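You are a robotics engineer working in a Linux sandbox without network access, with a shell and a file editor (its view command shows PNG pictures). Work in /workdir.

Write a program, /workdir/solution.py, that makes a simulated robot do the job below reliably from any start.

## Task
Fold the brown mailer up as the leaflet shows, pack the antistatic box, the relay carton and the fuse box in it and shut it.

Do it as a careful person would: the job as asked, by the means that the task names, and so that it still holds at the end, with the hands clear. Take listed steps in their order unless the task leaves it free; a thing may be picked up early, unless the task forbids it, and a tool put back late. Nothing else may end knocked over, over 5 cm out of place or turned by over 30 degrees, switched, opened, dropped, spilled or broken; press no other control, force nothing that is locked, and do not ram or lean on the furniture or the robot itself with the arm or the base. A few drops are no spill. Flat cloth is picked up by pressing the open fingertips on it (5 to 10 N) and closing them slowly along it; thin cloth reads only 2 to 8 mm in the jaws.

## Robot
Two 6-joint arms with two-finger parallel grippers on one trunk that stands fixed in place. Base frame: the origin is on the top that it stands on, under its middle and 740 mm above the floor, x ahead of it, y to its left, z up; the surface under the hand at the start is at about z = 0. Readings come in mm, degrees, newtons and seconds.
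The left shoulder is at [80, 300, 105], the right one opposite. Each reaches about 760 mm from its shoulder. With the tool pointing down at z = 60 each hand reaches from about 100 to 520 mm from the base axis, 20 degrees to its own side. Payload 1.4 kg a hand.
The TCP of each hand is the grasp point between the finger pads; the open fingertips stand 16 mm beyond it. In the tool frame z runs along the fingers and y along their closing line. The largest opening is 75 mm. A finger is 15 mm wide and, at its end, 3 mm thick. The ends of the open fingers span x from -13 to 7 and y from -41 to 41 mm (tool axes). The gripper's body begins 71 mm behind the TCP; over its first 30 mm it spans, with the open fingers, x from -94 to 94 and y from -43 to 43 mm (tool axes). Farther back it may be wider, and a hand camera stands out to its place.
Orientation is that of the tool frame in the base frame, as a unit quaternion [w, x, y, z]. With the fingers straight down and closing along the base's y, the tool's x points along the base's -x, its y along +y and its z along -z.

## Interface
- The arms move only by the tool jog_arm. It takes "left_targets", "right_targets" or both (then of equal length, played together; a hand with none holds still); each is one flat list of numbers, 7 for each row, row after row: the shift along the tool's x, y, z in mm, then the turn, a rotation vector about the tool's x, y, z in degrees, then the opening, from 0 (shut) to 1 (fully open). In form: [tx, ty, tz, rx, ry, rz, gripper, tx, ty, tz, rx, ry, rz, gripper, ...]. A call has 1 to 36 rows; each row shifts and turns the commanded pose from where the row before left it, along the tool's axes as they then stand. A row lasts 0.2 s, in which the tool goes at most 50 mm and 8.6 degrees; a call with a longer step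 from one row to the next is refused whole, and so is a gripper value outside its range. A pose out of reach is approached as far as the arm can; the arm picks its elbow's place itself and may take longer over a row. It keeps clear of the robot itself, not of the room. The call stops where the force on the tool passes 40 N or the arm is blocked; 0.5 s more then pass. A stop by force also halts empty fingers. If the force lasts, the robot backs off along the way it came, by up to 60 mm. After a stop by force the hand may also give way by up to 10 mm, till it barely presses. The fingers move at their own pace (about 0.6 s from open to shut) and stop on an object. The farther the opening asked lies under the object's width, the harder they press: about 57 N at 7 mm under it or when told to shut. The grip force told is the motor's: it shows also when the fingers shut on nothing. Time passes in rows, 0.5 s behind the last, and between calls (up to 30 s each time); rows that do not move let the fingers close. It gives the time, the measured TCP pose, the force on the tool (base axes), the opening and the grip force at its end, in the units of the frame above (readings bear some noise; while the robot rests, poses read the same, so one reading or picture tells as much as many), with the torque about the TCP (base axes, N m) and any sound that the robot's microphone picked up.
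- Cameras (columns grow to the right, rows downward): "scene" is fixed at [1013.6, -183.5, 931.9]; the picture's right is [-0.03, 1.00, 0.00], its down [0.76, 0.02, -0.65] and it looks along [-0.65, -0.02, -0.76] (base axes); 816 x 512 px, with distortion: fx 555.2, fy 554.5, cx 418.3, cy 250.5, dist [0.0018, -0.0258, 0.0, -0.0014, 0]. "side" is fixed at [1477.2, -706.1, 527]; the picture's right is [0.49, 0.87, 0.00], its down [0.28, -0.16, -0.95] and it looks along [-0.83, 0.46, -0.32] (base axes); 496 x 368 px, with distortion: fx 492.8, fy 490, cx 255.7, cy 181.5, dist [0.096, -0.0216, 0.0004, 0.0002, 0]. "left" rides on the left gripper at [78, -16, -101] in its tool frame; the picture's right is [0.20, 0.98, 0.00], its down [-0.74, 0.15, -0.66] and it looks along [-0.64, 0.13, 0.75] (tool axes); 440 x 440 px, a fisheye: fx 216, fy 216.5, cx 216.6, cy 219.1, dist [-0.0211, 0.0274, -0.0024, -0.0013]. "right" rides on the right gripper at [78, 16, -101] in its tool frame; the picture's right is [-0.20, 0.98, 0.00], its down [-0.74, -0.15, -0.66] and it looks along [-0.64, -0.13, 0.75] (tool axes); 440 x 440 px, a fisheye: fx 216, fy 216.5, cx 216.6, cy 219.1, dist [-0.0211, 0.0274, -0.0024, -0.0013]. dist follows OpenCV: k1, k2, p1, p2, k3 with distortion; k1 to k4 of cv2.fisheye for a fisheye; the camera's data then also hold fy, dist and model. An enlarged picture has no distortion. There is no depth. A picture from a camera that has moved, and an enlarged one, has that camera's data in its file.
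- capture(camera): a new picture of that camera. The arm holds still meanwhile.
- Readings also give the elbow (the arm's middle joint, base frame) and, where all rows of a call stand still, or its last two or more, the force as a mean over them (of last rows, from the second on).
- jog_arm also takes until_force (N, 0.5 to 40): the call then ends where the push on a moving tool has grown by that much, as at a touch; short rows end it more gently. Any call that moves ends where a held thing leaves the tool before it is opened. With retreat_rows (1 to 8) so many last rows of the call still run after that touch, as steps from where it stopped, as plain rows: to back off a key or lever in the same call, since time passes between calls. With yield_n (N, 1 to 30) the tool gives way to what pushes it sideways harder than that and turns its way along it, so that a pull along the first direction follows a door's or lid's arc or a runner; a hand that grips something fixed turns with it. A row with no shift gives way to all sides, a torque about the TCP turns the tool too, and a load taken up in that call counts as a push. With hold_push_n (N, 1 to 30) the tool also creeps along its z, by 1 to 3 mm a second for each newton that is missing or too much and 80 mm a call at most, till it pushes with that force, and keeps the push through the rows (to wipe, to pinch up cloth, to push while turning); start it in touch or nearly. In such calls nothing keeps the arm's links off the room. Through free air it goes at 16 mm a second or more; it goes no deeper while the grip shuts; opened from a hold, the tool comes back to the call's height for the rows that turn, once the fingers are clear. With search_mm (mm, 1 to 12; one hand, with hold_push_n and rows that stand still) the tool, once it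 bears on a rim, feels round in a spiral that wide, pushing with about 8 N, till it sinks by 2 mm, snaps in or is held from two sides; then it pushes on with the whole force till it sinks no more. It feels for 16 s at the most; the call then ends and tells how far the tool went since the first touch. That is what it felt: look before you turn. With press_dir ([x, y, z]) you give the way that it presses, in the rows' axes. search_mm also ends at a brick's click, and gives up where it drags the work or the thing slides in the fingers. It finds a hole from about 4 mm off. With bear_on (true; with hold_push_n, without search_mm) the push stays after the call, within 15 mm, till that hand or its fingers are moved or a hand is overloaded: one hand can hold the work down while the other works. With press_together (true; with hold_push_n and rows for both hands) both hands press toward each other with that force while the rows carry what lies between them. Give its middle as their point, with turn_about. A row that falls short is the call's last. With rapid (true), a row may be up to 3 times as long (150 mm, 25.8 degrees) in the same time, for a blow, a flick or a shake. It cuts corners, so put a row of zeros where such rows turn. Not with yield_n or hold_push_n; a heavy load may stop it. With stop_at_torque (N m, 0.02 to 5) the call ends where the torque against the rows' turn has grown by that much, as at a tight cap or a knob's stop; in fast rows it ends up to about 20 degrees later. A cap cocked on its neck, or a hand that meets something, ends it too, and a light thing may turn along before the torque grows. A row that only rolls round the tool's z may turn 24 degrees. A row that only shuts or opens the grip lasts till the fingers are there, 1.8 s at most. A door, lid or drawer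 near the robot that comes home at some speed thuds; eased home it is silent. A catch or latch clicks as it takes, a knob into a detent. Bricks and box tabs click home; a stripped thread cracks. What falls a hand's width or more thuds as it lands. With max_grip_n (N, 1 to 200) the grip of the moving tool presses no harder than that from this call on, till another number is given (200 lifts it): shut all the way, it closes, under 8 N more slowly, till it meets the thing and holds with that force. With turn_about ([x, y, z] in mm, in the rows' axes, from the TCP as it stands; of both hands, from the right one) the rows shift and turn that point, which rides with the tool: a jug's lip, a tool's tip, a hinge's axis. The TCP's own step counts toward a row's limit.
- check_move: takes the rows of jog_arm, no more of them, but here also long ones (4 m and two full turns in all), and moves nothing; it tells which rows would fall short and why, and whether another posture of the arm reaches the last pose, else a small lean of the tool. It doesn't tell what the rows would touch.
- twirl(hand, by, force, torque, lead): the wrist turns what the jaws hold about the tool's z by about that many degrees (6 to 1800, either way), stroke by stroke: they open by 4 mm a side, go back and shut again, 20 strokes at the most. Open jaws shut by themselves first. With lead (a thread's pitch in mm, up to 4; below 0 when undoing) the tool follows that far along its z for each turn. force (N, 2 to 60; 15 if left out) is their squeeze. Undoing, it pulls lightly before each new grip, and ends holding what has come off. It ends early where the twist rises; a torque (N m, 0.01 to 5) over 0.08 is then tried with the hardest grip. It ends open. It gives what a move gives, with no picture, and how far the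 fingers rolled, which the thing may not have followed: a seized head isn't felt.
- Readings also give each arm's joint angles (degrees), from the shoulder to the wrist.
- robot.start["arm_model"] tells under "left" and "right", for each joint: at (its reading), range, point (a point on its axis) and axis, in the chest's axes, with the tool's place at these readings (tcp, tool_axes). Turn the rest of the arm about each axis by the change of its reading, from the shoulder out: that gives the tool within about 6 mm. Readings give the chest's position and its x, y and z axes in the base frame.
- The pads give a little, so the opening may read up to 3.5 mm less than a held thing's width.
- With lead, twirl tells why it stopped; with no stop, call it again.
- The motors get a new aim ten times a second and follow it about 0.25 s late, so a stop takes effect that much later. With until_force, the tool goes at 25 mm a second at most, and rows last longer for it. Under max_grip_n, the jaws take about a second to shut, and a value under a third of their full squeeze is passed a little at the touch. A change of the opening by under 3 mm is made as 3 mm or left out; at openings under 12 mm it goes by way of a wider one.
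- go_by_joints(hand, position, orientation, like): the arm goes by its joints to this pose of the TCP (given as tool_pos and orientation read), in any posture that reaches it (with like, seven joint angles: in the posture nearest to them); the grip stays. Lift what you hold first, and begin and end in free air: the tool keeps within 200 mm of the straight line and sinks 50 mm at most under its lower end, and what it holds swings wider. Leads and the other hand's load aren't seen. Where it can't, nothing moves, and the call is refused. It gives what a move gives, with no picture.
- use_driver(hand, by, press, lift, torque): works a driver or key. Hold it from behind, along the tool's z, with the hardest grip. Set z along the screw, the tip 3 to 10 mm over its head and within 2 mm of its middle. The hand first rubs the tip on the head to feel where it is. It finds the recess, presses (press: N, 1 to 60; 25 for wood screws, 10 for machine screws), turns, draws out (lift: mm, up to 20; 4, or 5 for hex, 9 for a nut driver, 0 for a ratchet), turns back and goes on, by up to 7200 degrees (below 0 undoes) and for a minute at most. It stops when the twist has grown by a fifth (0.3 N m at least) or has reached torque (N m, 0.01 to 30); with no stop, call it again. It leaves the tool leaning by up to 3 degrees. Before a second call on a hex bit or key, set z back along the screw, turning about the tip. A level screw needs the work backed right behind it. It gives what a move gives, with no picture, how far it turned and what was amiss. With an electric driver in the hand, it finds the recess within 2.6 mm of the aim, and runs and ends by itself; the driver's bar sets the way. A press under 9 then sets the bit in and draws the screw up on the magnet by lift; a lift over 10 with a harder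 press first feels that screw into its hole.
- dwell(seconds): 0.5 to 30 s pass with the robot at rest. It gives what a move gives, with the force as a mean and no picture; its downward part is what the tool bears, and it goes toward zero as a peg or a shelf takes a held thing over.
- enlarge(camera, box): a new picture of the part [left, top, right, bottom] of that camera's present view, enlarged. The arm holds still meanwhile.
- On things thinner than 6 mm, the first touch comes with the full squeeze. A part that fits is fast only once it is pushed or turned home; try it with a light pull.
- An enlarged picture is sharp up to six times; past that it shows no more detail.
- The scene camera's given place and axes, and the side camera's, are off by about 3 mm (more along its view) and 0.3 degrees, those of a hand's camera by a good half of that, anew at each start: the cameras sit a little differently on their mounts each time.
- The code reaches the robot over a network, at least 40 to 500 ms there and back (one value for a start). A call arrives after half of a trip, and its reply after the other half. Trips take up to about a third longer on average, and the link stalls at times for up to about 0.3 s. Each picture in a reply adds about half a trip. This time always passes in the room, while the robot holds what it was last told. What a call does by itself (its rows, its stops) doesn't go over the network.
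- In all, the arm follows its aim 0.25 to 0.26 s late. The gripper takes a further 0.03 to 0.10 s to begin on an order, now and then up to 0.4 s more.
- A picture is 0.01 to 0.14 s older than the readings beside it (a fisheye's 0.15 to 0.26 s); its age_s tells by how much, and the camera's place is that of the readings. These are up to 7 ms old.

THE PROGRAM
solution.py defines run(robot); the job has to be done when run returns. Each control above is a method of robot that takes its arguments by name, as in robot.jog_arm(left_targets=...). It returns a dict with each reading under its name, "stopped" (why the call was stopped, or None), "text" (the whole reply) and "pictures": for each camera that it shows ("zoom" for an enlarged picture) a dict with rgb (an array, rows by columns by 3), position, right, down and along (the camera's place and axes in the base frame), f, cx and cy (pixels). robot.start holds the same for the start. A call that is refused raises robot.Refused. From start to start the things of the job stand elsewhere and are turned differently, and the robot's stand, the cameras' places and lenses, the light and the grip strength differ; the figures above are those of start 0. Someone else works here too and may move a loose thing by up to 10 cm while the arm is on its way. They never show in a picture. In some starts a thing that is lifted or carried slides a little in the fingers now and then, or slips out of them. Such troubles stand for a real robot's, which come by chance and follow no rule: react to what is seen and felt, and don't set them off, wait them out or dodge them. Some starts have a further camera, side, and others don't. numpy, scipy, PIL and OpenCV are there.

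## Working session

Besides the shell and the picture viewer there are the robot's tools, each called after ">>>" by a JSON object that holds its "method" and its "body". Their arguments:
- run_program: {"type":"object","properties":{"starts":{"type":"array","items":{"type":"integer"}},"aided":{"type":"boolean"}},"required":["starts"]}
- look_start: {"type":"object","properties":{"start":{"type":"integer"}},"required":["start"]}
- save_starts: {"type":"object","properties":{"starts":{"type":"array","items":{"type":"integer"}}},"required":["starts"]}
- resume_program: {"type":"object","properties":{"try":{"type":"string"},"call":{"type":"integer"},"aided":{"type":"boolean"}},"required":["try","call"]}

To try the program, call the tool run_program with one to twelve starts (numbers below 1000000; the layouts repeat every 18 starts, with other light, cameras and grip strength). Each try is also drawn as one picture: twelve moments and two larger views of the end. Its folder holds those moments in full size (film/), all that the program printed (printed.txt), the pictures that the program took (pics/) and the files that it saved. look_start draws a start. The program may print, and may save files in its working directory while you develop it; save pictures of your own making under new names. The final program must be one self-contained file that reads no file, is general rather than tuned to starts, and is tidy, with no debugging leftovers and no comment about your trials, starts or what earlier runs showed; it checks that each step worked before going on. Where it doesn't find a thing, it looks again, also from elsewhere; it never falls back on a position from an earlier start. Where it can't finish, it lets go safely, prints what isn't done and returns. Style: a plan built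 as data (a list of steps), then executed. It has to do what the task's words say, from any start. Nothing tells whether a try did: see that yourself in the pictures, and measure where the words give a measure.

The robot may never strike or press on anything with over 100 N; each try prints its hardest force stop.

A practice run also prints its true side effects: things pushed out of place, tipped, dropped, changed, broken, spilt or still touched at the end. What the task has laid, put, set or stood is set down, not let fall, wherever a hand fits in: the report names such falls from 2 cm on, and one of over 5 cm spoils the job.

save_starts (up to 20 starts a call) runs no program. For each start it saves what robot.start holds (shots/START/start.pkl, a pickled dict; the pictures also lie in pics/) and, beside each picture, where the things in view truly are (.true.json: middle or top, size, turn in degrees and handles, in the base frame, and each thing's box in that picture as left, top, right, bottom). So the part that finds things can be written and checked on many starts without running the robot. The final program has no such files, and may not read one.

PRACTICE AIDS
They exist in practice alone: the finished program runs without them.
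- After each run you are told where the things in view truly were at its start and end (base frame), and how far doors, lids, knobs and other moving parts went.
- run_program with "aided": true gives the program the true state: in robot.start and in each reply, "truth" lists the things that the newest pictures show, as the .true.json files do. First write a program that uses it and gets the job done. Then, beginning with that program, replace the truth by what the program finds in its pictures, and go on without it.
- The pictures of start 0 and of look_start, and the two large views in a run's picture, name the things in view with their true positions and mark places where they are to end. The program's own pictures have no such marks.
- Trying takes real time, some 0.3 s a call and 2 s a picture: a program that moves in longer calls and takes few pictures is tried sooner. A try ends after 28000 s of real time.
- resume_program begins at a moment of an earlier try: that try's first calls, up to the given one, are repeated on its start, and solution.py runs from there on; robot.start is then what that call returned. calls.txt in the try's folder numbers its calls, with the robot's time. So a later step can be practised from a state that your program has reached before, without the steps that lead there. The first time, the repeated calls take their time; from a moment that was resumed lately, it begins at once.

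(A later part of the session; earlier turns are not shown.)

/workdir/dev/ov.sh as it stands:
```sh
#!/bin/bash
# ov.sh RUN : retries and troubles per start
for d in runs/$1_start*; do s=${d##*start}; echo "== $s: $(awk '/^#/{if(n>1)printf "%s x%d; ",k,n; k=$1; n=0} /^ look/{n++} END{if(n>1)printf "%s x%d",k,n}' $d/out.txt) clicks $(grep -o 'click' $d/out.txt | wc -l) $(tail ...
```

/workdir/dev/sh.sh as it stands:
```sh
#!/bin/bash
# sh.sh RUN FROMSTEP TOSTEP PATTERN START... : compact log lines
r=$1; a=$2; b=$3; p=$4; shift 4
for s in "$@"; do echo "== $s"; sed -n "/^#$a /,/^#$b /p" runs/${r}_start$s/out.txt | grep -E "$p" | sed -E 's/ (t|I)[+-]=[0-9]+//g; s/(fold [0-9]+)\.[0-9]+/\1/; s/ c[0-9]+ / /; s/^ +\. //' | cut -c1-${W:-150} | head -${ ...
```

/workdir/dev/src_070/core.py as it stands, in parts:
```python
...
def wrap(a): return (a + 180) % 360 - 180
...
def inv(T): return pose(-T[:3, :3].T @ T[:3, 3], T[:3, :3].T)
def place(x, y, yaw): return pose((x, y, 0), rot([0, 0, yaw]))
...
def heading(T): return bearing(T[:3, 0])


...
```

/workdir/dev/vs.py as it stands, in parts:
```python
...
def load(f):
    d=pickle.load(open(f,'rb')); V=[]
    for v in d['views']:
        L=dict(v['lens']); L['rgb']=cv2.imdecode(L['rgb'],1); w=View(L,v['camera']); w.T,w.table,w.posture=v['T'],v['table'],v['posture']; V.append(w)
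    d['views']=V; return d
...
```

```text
truly, parts that move: brown mailer left inner wall turns from 90 (shut) to 0 (open) degrees: 0 at the start, 0 to 112.7 on the way, 85.9 at the end; brown mailer left wall top turns from 90 (shut) to 0 (open) degrees: 0 at the start, -1.8 to 98.3 on the way, 93.5 at the end; brown mailer left front ear turns from 90 (shut) to 0 (open) degrees: -0 at the start, -28 to 151.5 on the way, 89.6 at the end; brown mailer left outer wall turns from 90 (shut) to 0 (open) degrees: 0 at the start, -2.3 to 90.4 on the way, 89.6 at the end; brown mailer left back ear turns from 90 (shut) to 0 (open) degrees: 0 at the start, -75.3 to 168.9 on the way, 89.6 at the end; brown mailer right inner wall turns from 90 (shut) to 0 (open) degrees: 0 at the start, -0.1 to 116.8 on the way, 86.8 at the end; brown mailer right front ear turns from 90 (shut) to 0 (open) degrees: -0 at the start, -28 to 162.7 on the way, 89.6 at the end; brown mailer right wall top turns from 90 (shut) to 0 (open) degrees: 0 at the start, 0 to 98.5 on the way, 92.6 at the end

start 73: the program ran to its end; ended at 1110 s after 681 calls; force stops 0; side effects: none; picture: runs/070_start73/film.png
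truly, at the start (base frame, mm): brown mailer middle [274.0, 231.0, 2.0], turned 112.0 degrees; antistatic box middle [121.0, -80.0, 9.0], turned -18.0 degrees; brown mailer inside top [270.0, 230.0, 3.0], turned 112.0 degrees; relay carton middle [329.0, -202.0, 9.0], turned 40.0 degrees; fuse box middle [414.0, -94.0, 9.0], turned 42.0 degrees; brown mailer front wall middle [367.0, 269.0, 2.0], turned to 0.0 degrees (shut 90.0, open 0.0); brown mailer right front ear middle [315.0, 393.0, 2.0], turned to -0.0 degrees (shut 90.0, open 0.0); brown mailer left front ear middle [416.0, 143.0, 2.0], turned to -0.0 degrees (shut 90.0, open 0.0); brown mailer right outer wall middle [221.0, 363.0, 2.0], turned to 0.0 degrees (shut 90.0, open 0.0); brown mailer left outer wall middle [327.0, 99.0, 2.0], turned to 0.0 degrees (shut 90.0, open 0.0); brown mailer right wall top middle [207.0, 398.0, 2.0], turned to 0.0 degrees (shut 90.0, open 0.0); brown mailer left wall top middle [341.0, 64.0, 2.0], turned to 0.0 degrees (shut 90.0, open 0.0); brown mailer back wall middle [180.0, 194.0, 2.0], turned to -0.0 degrees (shut 90.0, open 0.0); brown mailer right inner wall middle [193.0, 432.0, 2.0], turned to 0.0 degrees (shut 90.0, open 0.0); brown mailer right back ear middle [131.0, 319.0, 2.0], turned to 0.0 degrees (shut 90.0, open 0.0); brown mailer left inner wall middle [355.0, 30.0, 2.0], turned to 0.0 degrees (shut 90.0, open 0.0)
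truly, at the end (base frame, mm): brown mailer middle [345.0, 38.0, 2.0], turned 90.0 degrees; antistatic box middle [315.0, 3.0, 12.0], turned -91.0 degrees; brown mailer inside top [341.0, 38.0, 3.0], turned 90.0 degrees; relay carton middle [375.0, 87.0, 12.0], turned 90.0 degrees; fuse box middle [377.0, -5.0, 12.0], turned 89.0 degrees; brown mailer left wall top middle [346.0, -67.0, 69.0], turned to 92.5 degrees (shut 90.0, open 0.0); brown mailer right wall top middle [344.0, 143.0, 69.0], turned to 93.8 degrees (shut 90.0, open 0.0); brown mailer left outer wall middle [346.0, -71.0, 36.0], turned to 89.6 degrees (shut 90.0, open 0.0); brown mailer right outer wall middle [344.0, 146.0, 36.0], turned to 89.6 degrees (shut 90.0, open 0.0); brown mailer left lid wing middle [346.0, -59.0, 42.0], turned to 90.9 degrees (shut 90.0, open 0.0); brown mailer left inner wall middle [346.0, -64.0, 36.0], turned to 86.9 degrees (shut 90.0, open 0.0); brown mailer right lid wing middle [344.0, 134.0, 42.0], turned to 91.4 degrees (shut 90.0, open 0.0); brown mailer right inner wall middle [344.0, 139.0, 36.0], turned to 85.6 degrees (shut 90.0, open 0.0); brown mailer lid middle [345.0, 38.0, 67.0], turned to 90.9 degrees (shut 90.0, open 0.0); brown mailer front wall middle [412.0, 38.0, 35.0], turned to 89.2 degrees (shut 90.0, open 0.0); brown mailer tuck flap middle [409.0, 38.0, 34.0], turned to 88.7 degrees (shut 90.0, open 0.0)
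truly, parts that move: brown mailer front wall turns from 90 (shut) to 0 (open) degrees: 0 at the start, 0 to 134.6 on the way, 89.2 at the end; brown mailer right front ear turns from 90 (shut) to 0 (open) degrees: -0 at the start, -30.7 to 151.7 on the way, 89.6 at the end; brown mailer left front ear turns from 90 (shut) to 0 (open) degrees: -0 at the start, -30.6 to 152 on the way, 89.6 at the end; brown mailer right outer wall turns from 90 (shut) to 0 (open) degrees: 0 at the start, -2.1 to 90.4 on the way, 89.6 at the end; brown mailer left outer wall turns from 90 (shut) to 0 (open) degrees: 0 at the start, -0.1 to 90.5 on the way, 89.6 at the end; brown mailer right wall top turns from 90 (shut) to 0 (open) degrees: 0 at the start, -1 to 98.9 on the way, 93.8 at the end; brown mailer left wall top turns from 90 (shut) to 0 (open) degrees: 0 at the start, -2.3 to 95.9 on the way, 92.5 at the end; brown mailer back wall turns from 90 (shut) to 0 (open) degrees: -0 at the start, -0.1 to 91.1 on the way, 91.1 at the end
```

```bash
cd /workdir; dev/ov.sh 070; W=150 N=60 dev/sh.sh 070 3 4 '.' 61
```

```text
== 57: #1 x3; #3 x3; #5 x2;  clicks 4 
== 59: #1 x3; #5 x2;  clicks 4 
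== 61: #3 x3 clicks 0 
      1 FAILED pry up a lid wing
== 62: #1 x2; #3 x2; #5 x2; #26 x3 clicks 4  L=79[80] W+=145[92] W-=102[94]
      1 FAILED press the lid home
== 64: #1 x2; #5 x2; #20 x2;  clicks 4 
      1 pack the relay carton: the relay carton is not in the fingers
== 65: #1 x2; #5 x2; #21 x2;  clicks 4 
      1 pack the fuse box: the fuse box is not in the fingers
== 68: #1 x2; #6 x2;  clicks 4 
== 69: #6 x2; #26 x2 clicks 4  L=83[83] T=124[96] W+=85[91]
      1 set the things aside: the arm stopped: stopped in row 2 (right hand): the force on the tool passed its limit at 40 N (the readings
== 70: #1 x2; #5 x2;  clicks 4 
== 71: #1 x2; #5 x2;  clicks 4 
== 72: #5 x2;  clicks 4 
== 73: #1 x2; #5 x2;  clicks 4 
== 61
#3 pry up a lid wing t=180
pry down l(-135,205,-3) e(-1,-0,-0) o66.6 g0 F-101.3,204.8,-2.1/-167.9,205.2,-4.4 N19/1  (0.2,-1.0,-0.0)
pry down l(-135,205,-3) e(0,-0,-0) o66.6 g0 F-101.3,204.0,-2.4/-167.9,205.2,-4.3 N19/1  (0.2,-1.0,-0.0)
pry shut l(-136,205,-3) e(-2,-0,0) o63.0 g9 F-104.6,204.3,-2.3/-167.6,205.3,-4.1 N20/0  (0.0,0.0,-0.0)
pry rest l(-137,205,1) e(-0,0,0) o66.6 g0 F-104.0,204.2,5.3/-169.9,205.2,-3.8 N13/2  (1.1,-0.8,-0.0)
pry step l(-140,205,0) e(1,0,0) o60.6 g0 F-109.7,204.5,4.4/-169.7,205.4,-3.9 N11/1  (1.1,-0.8,-0.0)
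pry down l(-139,203,-3) e(-0,-1,-0) o60.3 g0 F-109.2,202.4,-2.1/-169.5,204.3,-4.5 N19/1  (1.1,-0.8,-0.0)
pry down l(-139,203,-3) e(-0,-1,-0) o60.3 g0 F-109.3,201.3,-2.3/-169.5,204.3,-4.6 N19/1  (1.1,-0.8,-0.0)
pry shut l(-140,202,-4) e(-1,-2,-0) o54.3 g8 F-113.4,200.7,-2.7/-167.6,203.0,-4.4 N19/1  (0.0,0.0,-0.0)
pry 12 l(-139,202,4) e(1,1,1) o54.3 g8 F-112.6,201.1,-0.7/-166.1,203.5,7.9 N20/1 W-=11 (0.0,0.0,-0.0)
pry 62 l(-121,207,22) e(5,5,-0) o40.5 g0 F-111.1,206.9,4.3/-131.7,207.3,39.1 N25/0  (-0.8,-1.1,1.0)
 look8 0.88 t=239 M=(394,69,82) moved(-0.1,-3.9,-0.1) err(0.7,-2.8,-1.1) W-=2[2]
pry down l(-133,205,0) e(-0,-1,0) o66.6 g0 F-100.1,205.2,1.4/-166.7,205.6,-1.3 N19/1  (-0.7,2.8,1.1)
pry down l(-133,205,-0) e(0,-0,-0) o66.6 g0 F-100.0,204.4,1.2/-166.5,205.5,-1.5 N19/2  (-0.7,2.8,1.1)
pry shut l(-144,205,-1) e(-10,-1,-2) o43.8 g0 F-121.7,204.5,-1.4/-165.5,205.2,-1.5 N16/1  (0.3,2.9,1.1)
pry rest l(-142,205,3) e(0,1,0) o47.4 g0 F-118.8,205.2,6.1/-165.6,205.7,-0.9 N11/1  (0.3,2.9,1.1)
pry step l(-136,204,4) e(0,-1,0) o59.4 g0 F-107.0,204.0,8.3/-165.7,204.4,-0.9 N11/1  (-0.7,2.8,1.1)
pry down l(-137,204,-0) e(-0,-0,-0) o59.1 g0 F-107.2,203.8,0.9/-166.2,205.0,-1.5 N18/1  (-0.7,2.8,1.1)
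pry down l(-137,204,-1) e(-0,-0,-0) o59.1 g0 F-107.2,203.0,0.5/-166.2,205.0,-1.8 N19/1  (-0.7,2.8,1.1)
pry shut l(-144,203,-1) e(-7,-1,-1) o42.9 g0 F-122.4,202.8,-1.3/-165.3,204.1,-1.6 N18/1  (0.3,2.9,1.1)
pry rest l(-143,205,2) e(-0,0,0) o46.8 g0 F-119.8,204.0,5.9/-166.1,205.1,-1.1 N11/0  (-0.7,2.8,1.1)
pry step l(-137,204,3) e(-1,-0,0) o58.5 g0 F-108.1,203.1,7.9/-166.0,204.2,-1.0 N13/0  (-0.7,2.8,1.1)
pry down l(-137,203,-1) e(-1,-0,-1) o58.2 g0 F-108.3,202.1,0.0/-166.5,204.3,-2.0 N19/1  (-0.7,2.8,1.1)
pry down l(-137,203,-1) e(-0,-0,-0) o58.2 g0 F-108.4,201.5,-0.1/-166.5,204.6,-2.0 N18/2  (-0.7,2.8,1.1)
pry shut l(-144,203,-2) e(-7,-0,-1) o42.9 g0 F-122.9,202.0,-1.4/-165.8,204.1,-1.6 N17/2  (-0.7,2.8,1.1)
pry 12 l(-143,202,3) e(1,-0,0) o42.6 g0 F-122.4,201.5,-0.5/-164.4,203.3,6.4 N19/1  (-0.7,2.8,1.1)
pry 62 l(-129,207,21) e(4,5,2) o41.4 g0 F-118.8,207.5,3.0/-139.6,207.2,38.7 N21/0  (-0.7,2.8,1.1)
 look9 0.87 t=294 M=(393,86,84) moved(16.9,3.7,1.7) err(0.9,-2.7,-0.3) W-=6[5]
pry down l(-133,207,-0) e(-1,0,-0) o66.6 g0 F-99.5,206.8,0.7/-166.1,207.4,-1.4 N21/1 W-=-0 (-0.9,2.7,0.3)
pry down l(-133,207,-1) e(-0,0,-0) o66.6 g0 F-99.5,206.8,0.0/-166.1,207.7,-1.4 N21/1 W-=-0 (-0.9,2.7,0.3)
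pry shut l(-142,206,-1) e(-10,-1,-1) o42.0 g4 F-121.3,206.2,-1.6/-163.3,206.8,-1.2 N19/1 W-=-0 (0.0,2.9,0.3)
pry rest l(-142,207,2) e(0,0,-0) o45.9 g0 F-119.0,206.4,5.0/-164.4,206.9,-1.4 N12/1 W-=-0 (0.0,2.9,1.3)
pry step l(-135,205,3) e(-0,-1,0) o58.5 g0 F-106.4,205.2,7.1/-164.4,205.6,-0.7 N14/1 W-=-0 (-0.9,2.7,1.3)
pry down l(-136,206,-1) e(-1,0,-1) o58.5 g0 F-106.6,205.4,-1.1/-165.1,206.6,-1.5 N19/1 W-=-0 (-0.9,2.7,1.3)
pry down l(-136,206,-2) e(0,0,-0) o58.5 g0 F-106.5,205.4,-1.9/-165.0,206.8,-1.4 N19/1 W-=-0 (-0.9,2.7,1.3)
pry shut l(-138,206,-2) e(-3,-1,-0) o43.8 g6 F-116.4,205.0,-1.8/-160.2,206.0,-1.3 N20/1 W-=-0 (0.2,1.9,1.3)
pry rest l(-139,206,1) e(0,1,-0) o47.7 g0 F-115.1,205.4,4.0/-162.5,206.5,-1.4 N13/1 W-=-0 (0.2,1.9,1.3)
pry step l(-133,204,2) e(0,-1,-0) o58.5 g0 F-103.9,203.7,5.6/-162.0,204.9,-1.1 N14/1 W-=-0 (0.2,1.9,1.3)
pry down l(-133,204,-2) e(-0,-1,-0) o58.5 g0 F-104.0,203.7,-1.9/-162.5,205.2,-1.3 N20/1 W-=-0 (0.2,1.9,1.3)
pry down l(-133,204,-1) e(0,-0,0) o58.5 g0 F-103.8,203.3,-2.0/-162.2,204.8,-1.0 N23/2 W-=0 (0.2,1.9,1.3)
pry shut l(-132,204,-2) e(1,-0,-0) o42.3 g5 F-111.2,203.5,-2.2/-153.5,204.9,-1.6 N21/1 W-=-0 (-0.8,1.7,1.3)
pry 12 l(-130,204,4) e(2,-0,1) o41.1 g0 F-110.0,203.3,-0.3/-150.2,204.4,8.4 N21/1 W-=3 (-0.8,1.7,1.3)
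pry 62 l(-116,210,20) e(4,6,2) o42.0 g0 F-106.0,210.5,1.5/-125.4,209.2,38.8 N24/1 W-=3 (0.2,1.9,1.3)
 look10 0.86 t=346 M=(392,102,84) moved(16.5,1.9,0.4) err(0.5,-3.0,-0.9) W-=2[3]
FAILED pry up a lid wing
```

```bash
cd /workdir; W=170 N=90 dev/sh.sh 070 25 99 'look|lid 70|down|open|#|FAIL|NOTE|^[a-z]' 62 69 | sed -E 's/ (F|O[+-]|BE[+-]|FE[+-])=-?[0-9]+//g'
```

```text
== 62
#25 tuck the lid in t=1224
lid 70 l(5,-39,99) e(2,0,3) o27.1 g4 F4.6,-48.1,88.9/4.8,-30.4,109.4 N7/1 W-=93 L=71 T=113 (3.0,15.8,0.4)
open 38 l(2,-38,99) e(-0,8,2) o38.2 g0 F2.3,-53.1,87.3/2.2,-22.6,110.2 N2/1 W-=93 L=70 T=103 (2.0,17.9,0.4)
open 52 l(2,-42,98) e(-0,11,-1) o52.3 g0 F1.8,-66.7,87.7/2.0,-18.2,107.4 N2/1 W-=93 L=71 T=102 (2.0,17.9,0.4)
open 70 l(-1,-57,108) e(-3,5,0) o70.3 g0 F-1.0,-92.5,106.9/-0.4,-22.2,108.4 N2/2 W-=93 L=71 T=102 (2.0,17.9,0.4)
down 90 l(2,-58,92) e(1,4,-3) o70.3 g0 F2.2,-93.1,91.4/2.5,-22.8,92.1 N3/2 W-=93 L=80 T=98 (2.0,17.9,0.4)
down 80 l(-2,-63,93) e(-4,-1,8) o70.3 g0 F-2.3,-98.0,93.2/-1.9,-27.7,92.3 N6/1 W-=93 L=80 T=98 (2.0,17.9,0.4)
down 71 l(-6,-64,92) e(-8,-2,17) o70.3 g0 F-7.1,-99.1,93.2/-5.8,-28.9,91.1 N7/1 W-=93 L=80 T=98 (2.0,17.9,0.4)
 look38 0.83 t=1289 M=(352,-43,92) moved(2.6,17.1,0.7) err(0.5,-0.8,0.2) L=80[79] T=101[98] W+=63[92] W-=101[93]
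#26 press the lid home t=1289
 look39 0.79 t=1307 M=(354,-46,92) moved(-2.9,-2.4,-0.7) err(0.8,-0.3,0.5) L=80[79] W+=64[92] W-=101[93]
 look40 0.81 t=1324 M=(357,-49,91) moved(-3.4,-2.6,-0.6) err(-0.5,-1.0,-0.0) L=79[80] W+=140[92] W-=102[93]
 look41 0.77 t=1342 M=(358,-50,91) moved(-1.3,-1.3,-0.3) err(0.3,-0.5,0.6) L=79[80] W+=145[92] W-=102[94]
FAILED press the lid home
== 69
#25 tuck the lid in t=1298
lid 70 r(3,-36,100) e(1,4,4) o26.9 g5 F2.6,-44.3,89.4/2.9,-26.9,109.9 N2/10 L=68 W+=91 T=132 (-1.2,9.0,-0.6)
open 38 r(1,-39,97) e(-1,6,1) o38.2 g2 F1.5,-54.5,86.1/1.3,-23.7,108.7 N2/3 L=69 W+=91 T=107 (-1.1,11.0,-0.6)
open 52 r(2,-44,98) e(-0,9,-0) o52.3 g0 F1.9,-68.5,88.4/1.6,-20.0,108.0 N1/2 L=69 W+=91 T=103 (-1.1,11.0,-0.6)
open 70 r(1,-56,107) e(-1,6,-1) o70.6 g0 F0.6,-90.8,105.5/1.1,-20.3,107.6 N1/3 L=70 W+=91 T=103 (-1.1,11.0,-0.6)
down 90 r(3,-61,91) e(1,1,-3) o70.6 g1 F3.0,-96.7,91.4/2.8,-26.1,91.1 N2/3 L=80 W+=91 T=98 (-1.1,11.0,-0.6)
down 80 r(-1,-63,91) e(-2,-1,6) o70.6 g0 F-0.8,-98.6,91.3/-0.5,-28.0,90.2 N1/5 L=80 W+=91 T=98 (-1.1,11.0,-0.6)
down 71 r(-3,-65,90) e(-5,-3,15) o70.6 g0 F-3.7,-100.5,91.2/-3.0,-29.9,89.3 N0/6 L=80 W+=91 T=98 (-1.1,11.0,-0.6)
 look38 0.81 t=1370 M=(352,30,93) moved(-2.3,10.1,-0.0) err(-1.2,-1.0,0.5) L=80[81] T=124[98]
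#26 press the lid home t=1370
 look39 0.79 t=1388 M=(353,31,93) moved(1.2,-0.7,0.2) err(-1.0,-0.7,0.7) L=82[82] T=124[97]
 look40 0.83 t=1406 M=(354,32,93) moved(1.3,-0.7,0.1) err(-0.7,-1.3,0.8) L=83[83] T=124[96] W+=85[91]
```

```bash
cd /workdir; grep -n -A6 '^ITEMS' src/sight.py; W=170 N=90 dev/sh.sh 070 19 25 'look|spot|#|FAIL|NOTE|^[a-z]' 62 69 | sed -E 's/ (F|O[+-]|BE[+-]|FE[+-])=-?[0-9]+//g'; ls runs/070_start62/pics | tail -5; ls runs/070_start69/pics | tail -5
```

```text
== 62
#19 pack the antistatic box t=910
  spot antis right 1 299,-544,9,-180,0 (8.0,-5.2,2.9)
  spot antis right 1 299,-544,9,-180,0 (-9.5,4.3,0.8)
  spot antis right 1 345,-87,12,-87,0 (18.9,2.4,0.8)
 look27 0.86 t=963 M=(370,-44,90) moved(-2.9,-1.5,0.1) err(-0.1,-5.2,-0.1)
#20 pack the relay carton t=963
  spot relay right 1 206,-454,9,76,0 (-9.2,-4.6,0.0)
  spot relay right 1 393,-8,12,-88,0 (17.1,-1.2,0.1)
 look30 0.87 t=1013 M=(369,-44,90) moved(-0.6,0.7,-0.0) err(-0.7,-4.4,-0.1)
#21 pack the fuse box t=1013
  spot fuse  right 1 514,-445,9,117,0 (-7.7,-5.3,-4.5)
  spot fuse  right 1 514,-445,9,117,0 (-6.7,-6.0,1.3)
  spot fuse  right 1 399,-97,12,-89,0 (21.7,-5.0,1.8)
 look34 0.86 t=1070 M=(370,-44,90) moved(0.1,-0.3,0.0) err(-0.6,-4.7,-0.1)
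#22 crease the tuck flap t=1070
 look35 0.89 t=1112 M=(366,-44,91) moved(0.7,3.1,0.7) err(1.0,-2.6,0.6) L=-18[-15] T=64[64]
#23 crease a lid wing t=1112
 look36 0.87 t=1168 M=(368,-45,92) moved(-1.1,-1.0,1.1) err(-0.0,-1.7,0.7) W-=100[93]
#24 crease a lid wing t=1168
 look37 0.90 t=1224 M=(369,-45,92) moved(-0.3,-1.2,-0.1) err(-0.3,-2.9,0.6) W+=94[92] W-=100[93]
#25 tuck the lid in t=1224
== 69
#19 pack the antistatic box t=946
  spot antis right 1 293,-318,9,165,0 (2.2,-2.5,-0.1)
  spot antis right 1 351,-10,12,-86,0 (15.5,-0.4,0.9)
 look26 0.77 t=997 M=(362,33,92) moved(1.9,-0.4,-0.1) err(0.2,-1.3,-0.2)
#20 pack the relay carton t=997
  spot relay False 384,-324,-15
  spot relay False 384,-324,-15
  spot relay right 3 381,-327,9,165,0 (1.3,-3.5,1.2)
  spot relay False 367,-332,-14
  spot relay False 367,-332,-14
  spot relay right 3 381,-327,9,165,0 (1.2,-3.6,1.0)
  spot relay right 1 403,75,12,-89,0 (6.3,-5.4,0.2)
 look30 0.80 t=1070 M=(362,34,92) moved(0.7,-0.0,0.0) err(0.9,-1.3,-0.1)
#21 pack the fuse box t=1070
  spot fuse  right 1 425,-276,9,74,0 (-1.4,2.2,0.4)
  spot fuse  right 1 425,-276,9,74,0 (-2.1,1.6,0.2)
  spot fuse  right 1 408,-12,12,-88,0 (5.1,-6.3,0.4)
 look34 0.70 t=1125 M=(363,33,92) moved(-0.3,-0.1,-0.1) err(0.6,-1.5,-0.2)
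#22 crease the tuck flap t=1125
 look35 0.72 t=1174 M=(364,32,92) moved(-1.9,-0.8,0.6) err(-0.2,-1.3,0.4) L=-16[-15] T=61[63]
#23 crease a lid wing t=1174
 look36 0.80 t=1237 M=(363,31,93) moved(-0.4,0.5,0.3) err(-0.6,-1.8,0.6) W+=86[91]
#24 crease a lid wing t=1237
 look37 0.80 t=1298 M=(362,32,93) moved(1.2,0.8,-0.0) err(0.5,-2.0,0.6) W-=93[92]
#25 tuck the lid in t=1298
782_right.png
783_zoom.json
783_zoom.png
784_zoom.json
784_zoom.png
800_right.png
801_zoom.json
801_zoom.png
802_zoom.json
802_zoom.png
```

```bash
cd /workdir; grep -n -A3 'ITEMS =' src/*.py; for s in 57 59 62 64 65 68 69 70 71 72 73; do echo "$s: $(sed -n '/^#19 /,/^#22 /p' runs/070_start$s/out.txt | grep spot | grep -o ',\(9\|11\|12\|14\),.*' | sed -E 's/^,(9|11),[-0-9]+,0 /t/; s/^,(12|14),[-0-9]+,0 /B/' | tr '\n' ' ')"; done; cat > /tmp/m.py <<'E'
import cv2,numpy as np,sys
fs=sys.argv[2:]
ims=[cv2.imread(f) for f in fs]
h=int(sys.argv[1]); ims=[cv2.resize(i,(int(i.shape[1]*h/i.shape[0]),h)) for i in ims]
cv2.imwrite('/workdir/out/m1.png',np.hstack(ims))
E
python3 /tmp/m.py 480 runs/070_start62/pics/783_zoom.png runs/070_start69/pics/801_zoom.png
```

```text
src/shape.py:86:ITEMS = {"antistatic box": ((105, 54, 18), (0.30, 0.26)),
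src/shape.py-87-         "relay carton": ((70, 45, 18), (-0.50, 0.65)),
src/shape.py-88-         "fuse box": ((56, 36, 17), (0.07, -0.72))}
57: t(4.1,1.0,-0.6) B(9.4,-5.0,0.8) t(5.6,-1.4,0.1) B(6.9,-11.5,1.5) t(3.6,0.6,0.0) B(3.6,-9.2,0.8) 
59: t(-3.3,1.6,0.7) B(6.9,-1.0,0.6) t(-3.5,1.2,0.5) B(7.2,-6.0,1.4) t(0.7,0.5,1.1) B(6.2,-5.4,-0.1) 
62: t(8.0,-5.2,2.9) t(-9.5,4.3,0.8) B(18.9,2.4,0.8) t(-9.2,-4.6,0.0) B(17.1,-1.2,0.1) t(-7.7,-5.3,-4.5) t(-6.7,-6.0,1.3) B(21.7,-5.0,1.8) 
64: t(-1.0,-6.5,-3.8) B(5.6,2.3,0.3) t(1.7,-1.3,2.6) t(1.5,-1.5,1.0) B(2.2,-4.3,0.5) t(0.7,4.2,0.0) B(0.2,-3.6,1.4) 
65: t(5.3,-3.3,1.7) B(11.2,0.4,-0.5) t(-5.5,4.4,0.9) B(10.9,-4.3,0.5) t(0.4,-1.8,1.0) t(0.6,-1.9,2.6) t(0.8,-1.8,2.2) B(10.8,-5.7,0.8) 
68: t(2.4,-3.6,-3.6) B(10.9,-0.8,0.0) t(0.4,3.0,2.4) B(6.5,-3.6,0.6) t(2.8,0.8,-1.0) B(6.3,-4.4,2.6) 
69: t(2.2,-2.5,-0.1) B(15.5,-0.4,0.9) t(1.3,-3.5,1.2) t(1.2,-3.6,1.0) B(6.3,-5.4,0.2) t(-1.4,2.2,0.4) t(-2.1,1.6,0.2) B(5.1,-6.3,0.4) 
70: t(-2.6,1.0,0.0) B(10.8,-0.8,0.8) t(-0.5,1.1,-3.1) B(5.3,-5.8,1.2) t(-0.7,-0.8,0.3) B(3.8,-5.0,2.0) 
71: t(2.5,2.1,-0.8) B(7.0,1.7,0.3) t(3.4,4.1,-1.9) B(3.4,-4.5,1.0) t(-2.8,1.7,4.2) B(1.8,-3.7,0.3) 
72: t(-5.5,1.5,-0.4) B(5.8,-0.1,0.3) t(3.2,-0.4,0.5) B(5.1,-4.1,0.3) t(-2.1,-1.9,0.0) B(6.4,-4.5,1.9) 
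73: t(-0.8,-3.7,-3.8) B(12.0,1.0,0.1) t(-4.8,0.3,-1.5) B(4.9,-3.4,-1.0) t(1.1,3.6,-7.8) B(3.4,-1.8,-0.2) 
```

View /workdir/out/m1.png

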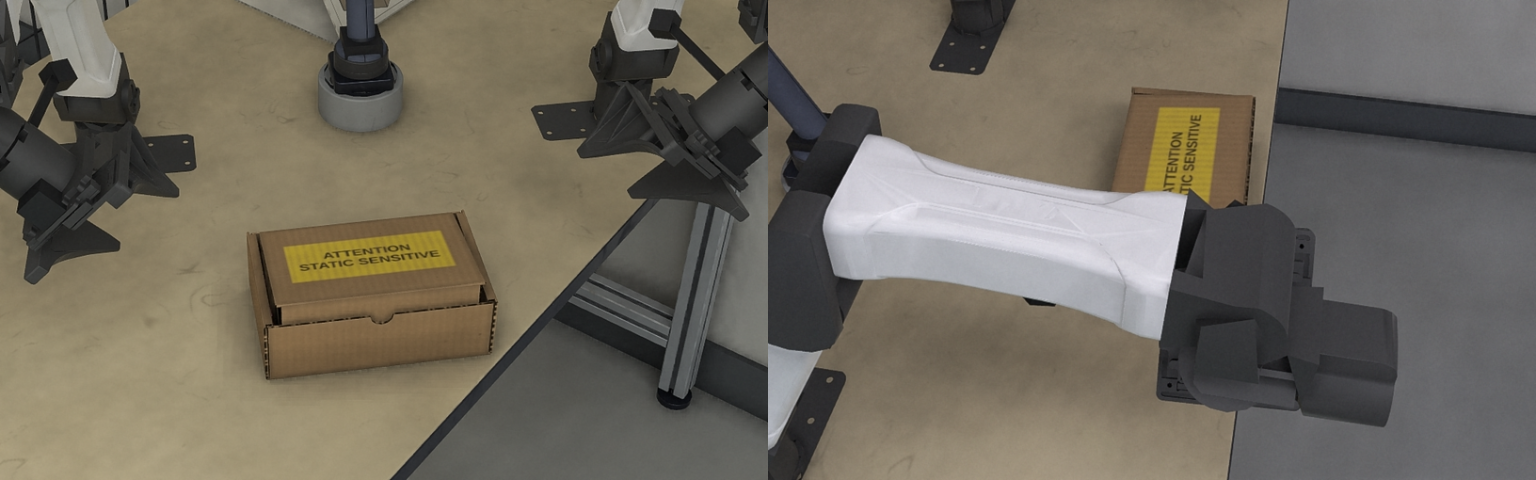

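```bash
cd /workdir; export OMP_NUM_THREADS=1 OPENBLAS_NUM_THREADS=1; cat > dev/t70.py <<'E'
import sys; sys.path.insert(0,'/workdir/dev')
from tap import *
rows=[]
for d in sorted(glob.glob('/workdir/runs/069_*')+glob.glob('/workdir/runs/070_*')+glob.glob('/workdir/runs/067_*')):
    if not os.path.exists(d+'/step22.pkl'): continue
    try: j=pickle.load(open(d+'/step22.pkl','rb'))
    except Exception as e: continue
    P=j.rig.robot.P; b=P['brown mailer']; M=place(b[0],b[1],b[3]); r=[]
    for it in j.items:
        p=P[it.name]; D=inv(M)@place(p[0],p[1],p[3]); E=inv(j.M)@it.T
        r+=[D[0,3]*j.packer.sign,D[1,3],wrap(2*heading(D))/2, E[0,3]*j.packer.sign,E[1,3]]
    rows.append(r); print(d[-11:],j.packer.name,j.near.name,np.array(r))
print(np.mean(rows,0)); print(np.std(rows,0))
E
python3 dev/t70.py; sed -n '/^def find_item/,/^def /p' src/sight.py; sed -n 60,88p src/shape.py
```

```text
067_start42 right left [ 31.5  28.6  -4.   29.8  26.4 -42.5 -29.7   0.  -50.4 -29.   45.6 -31.2  -2.   38.5 -31.5]
067_start43 right left [ 30.3  36.   -2.   19.7  24.7 -43.8 -22.5  -1.  -56.4 -33.8  49.2 -23.7  -1.   37.4 -33.9]
067_start44 right right [ 37.   26.   -3.   27.7  23.8 -36.  -32.    1.  -50.  -30.6  43.  -34.    1.   30.4 -33.9]
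067_start46 right left [ 33.5  29.6  -1.   24.1  23.3 -46.5 -28.8   0.  -52.3 -29.8  39.6 -32.3  -2.   36.6 -33.3]
067_start47 right right [ 37.5  28.3  -1.   28.1  24.3 -37.5 -29.3   1.  -47.8 -28.6  51.4 -32.9   3.   38.7 -35.6]
067_start48 right left [ 35.5  31.6  -1.   27.8  30.  -43.5 -26.8   1.  -47.1 -27.4  43.5 -29.2   1.   41.1 -29.1]
067_start50 right left [ 32.   31.   -3.   25.1  27.9 -47.  -27.    0.  -52.1 -30.6  46.  -28.    0.   42.3 -30.2]
067_start51 right left [ 35.   29.   -2.   23.5  26.5 -44.  -28.    1.  -51.9 -32.   42.  -32.    0.   38.2 -33.9]
067_start53 right left [ 32.   33.   -3.   23.4  26.8 -43.  -27.    0.  -50.8 -32.   47.  -27.   -1.   40.7 -32.6]
069_start54 right right [ 29.6  31.5  -1.   23.2  30.4 -42.5 -26.3   0.  -48.  -26.7  44.5 -27.8   1.   40.5 -28.6]
069_start55 right left [ 38.5  30.7  -1.   25.3  26.  -41.5 -26.7   1.  -47.2 -29.   43.6 -31.2  -1.   38.7 -34.6]
069_start56 right left [ 36.2  28.4  -3.   27.8  26.5 -43.4 -30.6   1.  -43.6 -32.   43.8 -32.8   0.   41.6 -31. ]
069_start57 right left [ 29.6  32.5  -4.   22.6  22.5 -50.5 -27.1  -2.  -55.2 -37.2  41.5 -29.7  -2.   40.2 -38.8]
069_start58 right right [ 37.   28.    0.   25.8  23.1 -43.  -30.    0.  -51.9 -33.6  49.  -32.    0.   39.2 -37.2]
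069_start59 right right [ 32.5  30.4  -2.   26.2  28.4 -45.5 -26.2  -1.  -52.3 -31.5  44.5 -26.8   0.   38.7 -31.2]
069_start60 right left [ 33.3  32.8   1.   26.7  26.5 -39.6 -27.1  -3.  -46.3 -29.5  48.6 -29.5  -1.   42.8 -31.9]
069_start61 right left [ 28.6  35.5  -4.   22.1  23.7 -48.4 -23.2  -1.  -60.4 -32.1  43.6 -23.8   0.   41.1 -31.8]
069_start63 right right [ 32.   34.   -1.   28.3  26.1 -45.  -24.    0.  -50.  -31.4  44.  -26.    0.   42.1 -32.8]
069_start66 right left [ 34.5  27.6  -2.   29.7  26.3 -43.5 -29.8   1.  -49.3 -28.9  48.6 -32.2   1.   41.7 -31.9]
069_start67 right right [ 36.5  27.6  -1.   25.9  26.  -38.5 -28.7   0.  -47.3 -25.4  45.6 -31.2   0.   37.7 -29.4]
070_start57 right left [ 31.3  35.9  -2.   20.4  26.6 -44.8 -21.5  -1.  -53.5 -32.8  41.1 -25.5   0.   35.8 -33.4]
070_start59 right right [ 34.   32.    0.   27.4  25.1 -45.  -26.   -1.  -51.8 -30.3  42.  -28.    0.   36.2 -31.7]
070_start62 right right [ 43.5  26.8   1.   28.7  25.5 -33.5 -30.6   1.  -50.8 -26.3  55.6 -35.    0.   33.2 -35.7]
070_start64 right left [ 31.   31.   -2.   24.9  29.5 -52.  -27.    0.  -50.8 -31.   39.  -30.    1.   37.7 -30.4]
070_start65 right right [ 35.5  29.4  -1.   27.2  26.9 -38.5 -28.3   0.  -48.2 -28.1  40.5 -31.7   1.   30.9 -31.8]
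070_start68 right left [ 34.   30.   -2.   23.7  24.5 -41.  -28.   -1.  -47.7 -31.7  47.  -32.    0.   40.6 -35.4]
070_start69 right left [ 42.   30.5   0.   26.   27.6 -40.  -28.4  -1.  -46.1 -32.5  47.1 -30.4   0.   42.9 -35.4]
070_start70 right left [ 36.   33.   -2.   23.7  27.3 -43.  -24.    2.  -50.1 -29.   44.  -28.    0.   38.9 -31.9]
070_start71 right left [ 34.   29.   -3.   25.4  28.5 -45.  -26.    1.  -49.7 -28.4  39.  -37.   -2.   36.1 -39.5]
070_start72 right right [ 31.   31.   -1.   26.   25.6 -40.  -27.   -1.  -46.  -28.1  49.  -28.    0.   41.1 -30.7]
070_start73 right left [ 34.5  30.6  -1.   22.6  23.9 -48.5 -28.9   0.  -53.7 -31.8  42.6 -31.3  -1.   38.9 -33.2]
[ 34.2  30.7  -1.6  25.4  26.1 -43.1 -27.3  -0.1 -50.3 -30.3  44.9 -30.   -0.1  38.7 -33. ]
[3.4 2.5 1.3 2.5 2.  4.  2.4 1.  3.4 2.5 3.7 3.1 1.1 3.1 2.6]
def find_item(view, item, table, z=0, near=None):
    """The pose of an item lying at height z, and the misfit (mm) of its outline; None if it isn't seen."""
    tint = view.tint - view.table
    share = tint @ item.tint / (item.tint @ item.tint)
    stray = np.abs(tint @ [-item.tint[1], item.tint[0]]) / (item.tint @ item.tint)
    mask = ((share > 0.5) & (stray < 0.15 + 0.2 * share)).astype(np.uint8)
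    above, seen = from_above(view, mask.astype(np.float32), z + item.size[2])
    allowed = seen * cover([table])
    if near is not None:
        allowed *= np.linalg.norm(CELLS[..., :2] - near[:2], axis=-1) < 160
    radius, ring = np.hypot(*item.size[:2]) / 2, np.zeros((61, 61), np.float32)
    cv2.circle(ring, (30, 30), int(radius / CELL) + 12, -1, -1)
    cv2.circle(ring, (30, 30), int(radius / CELL) + 2, 1, -1)
    scores = cv2.filter2D(above * seen, -1, ring) * cv2.erode(allowed, np.ones((7, 7)))
    cell = np.unravel_index(np.argmax(scores), scores.shape)
    if scores[cell] * CELL ** 2 < 0.08 * item.size[0] * item.size[1]:
        return None
    centre, reach = CELLS[cell] + z * UP, radius + 25
    around = view.project([centre + (reach * cos(a), reach * sin(a), h) for a in range(0, 360, 30) for h in (0, 18)])
    mask = mask * cv2.fillPoly(np.zeros_like(mask), [cv2.convexHull(np.round(around).astype(np.int32))], 1)
    _, labels, stats, _ = cv2.connectedComponentsWithStats(mask)
    areas = stats[1:, cv2.CC_STAT_AREA]
    pixels = np.argwhere(np.isin(labels, 1 + np.flatnonzero(areas > 0.1 * areas.max())))[:, ::-1]
    ways = np.array([(cos(a), sin(a)) for a in range(0, 360, 10)])
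    extent, scale = (pixels @ ways.T).max(0) + 0.3, view.scale(centre)
    posed = lambda x: pose(z * UP) @ place(*x)
    misfit = lambda x: ((view.project(apply(posed(x), item.corners)) @ ways.T).max(0) - extent) / scale
    fit = min((least_squares(misfit, [*centre[:2], yaw], max_nfev=20) for yaw in (0, 45, 90, 135)), key=lambda f: f.cost)
    return posed(fit.x), np.sqrt(np.mean(fit.fun ** 2))


RIM, RIM_NORMALS = along(BLANK, 6)


def match_blank(view, T, reach):
    return cv2.pointPolygonTest(np.asarray(outline, np.float32)[:, :2].copy(), (float(point[0]), float(point[1])), True)


def along(outline, step):
    """Points along an anticlockwise outline, with their outward normals."""
    points, normals = [], []
    for a, b in zip(outline, np.roll(outline, -1, 0)):
        length = np.linalg.norm(b - a)
        if length >= 8:
            t, count = (b - a) / length, max(1, int((length - 3) / step))
            points += [a + (1.5 + (i + 0.5) / count * (length - 3)) * t for i in range(count)]
            normals += [(t[1], -t[0])] * count
    return np.array(points), np.array(normals)


class Item:
    def __init__(self, name, size, tint):
        self.name, self.size, self.tint = name, np.array(size, float), np.array(tint)
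        self.corners = np.array([(x, y, z) for z in (0, 1) for x, y in ((.5, .5), (-.5, .5), (-.5, -.5), (.5, -.5))]) * size
        self.T = None

    def outline(self, T=None):
        return apply(self.T if T is None else T, self.corners[:4])[:, :2]


CARD_TINT = np.array([0.092, -0.073])        # tints are (log red/green, log blue/green), less the table's
ITEMS = {"antistatic box": ((105, 54, 18), (0.30, 0.26)),
         "relay carton": ((70, 45, 18), (-0.50, 0.65)),
         "fuse box": ((56, 36, 17), (0.07, -0.72))}
```

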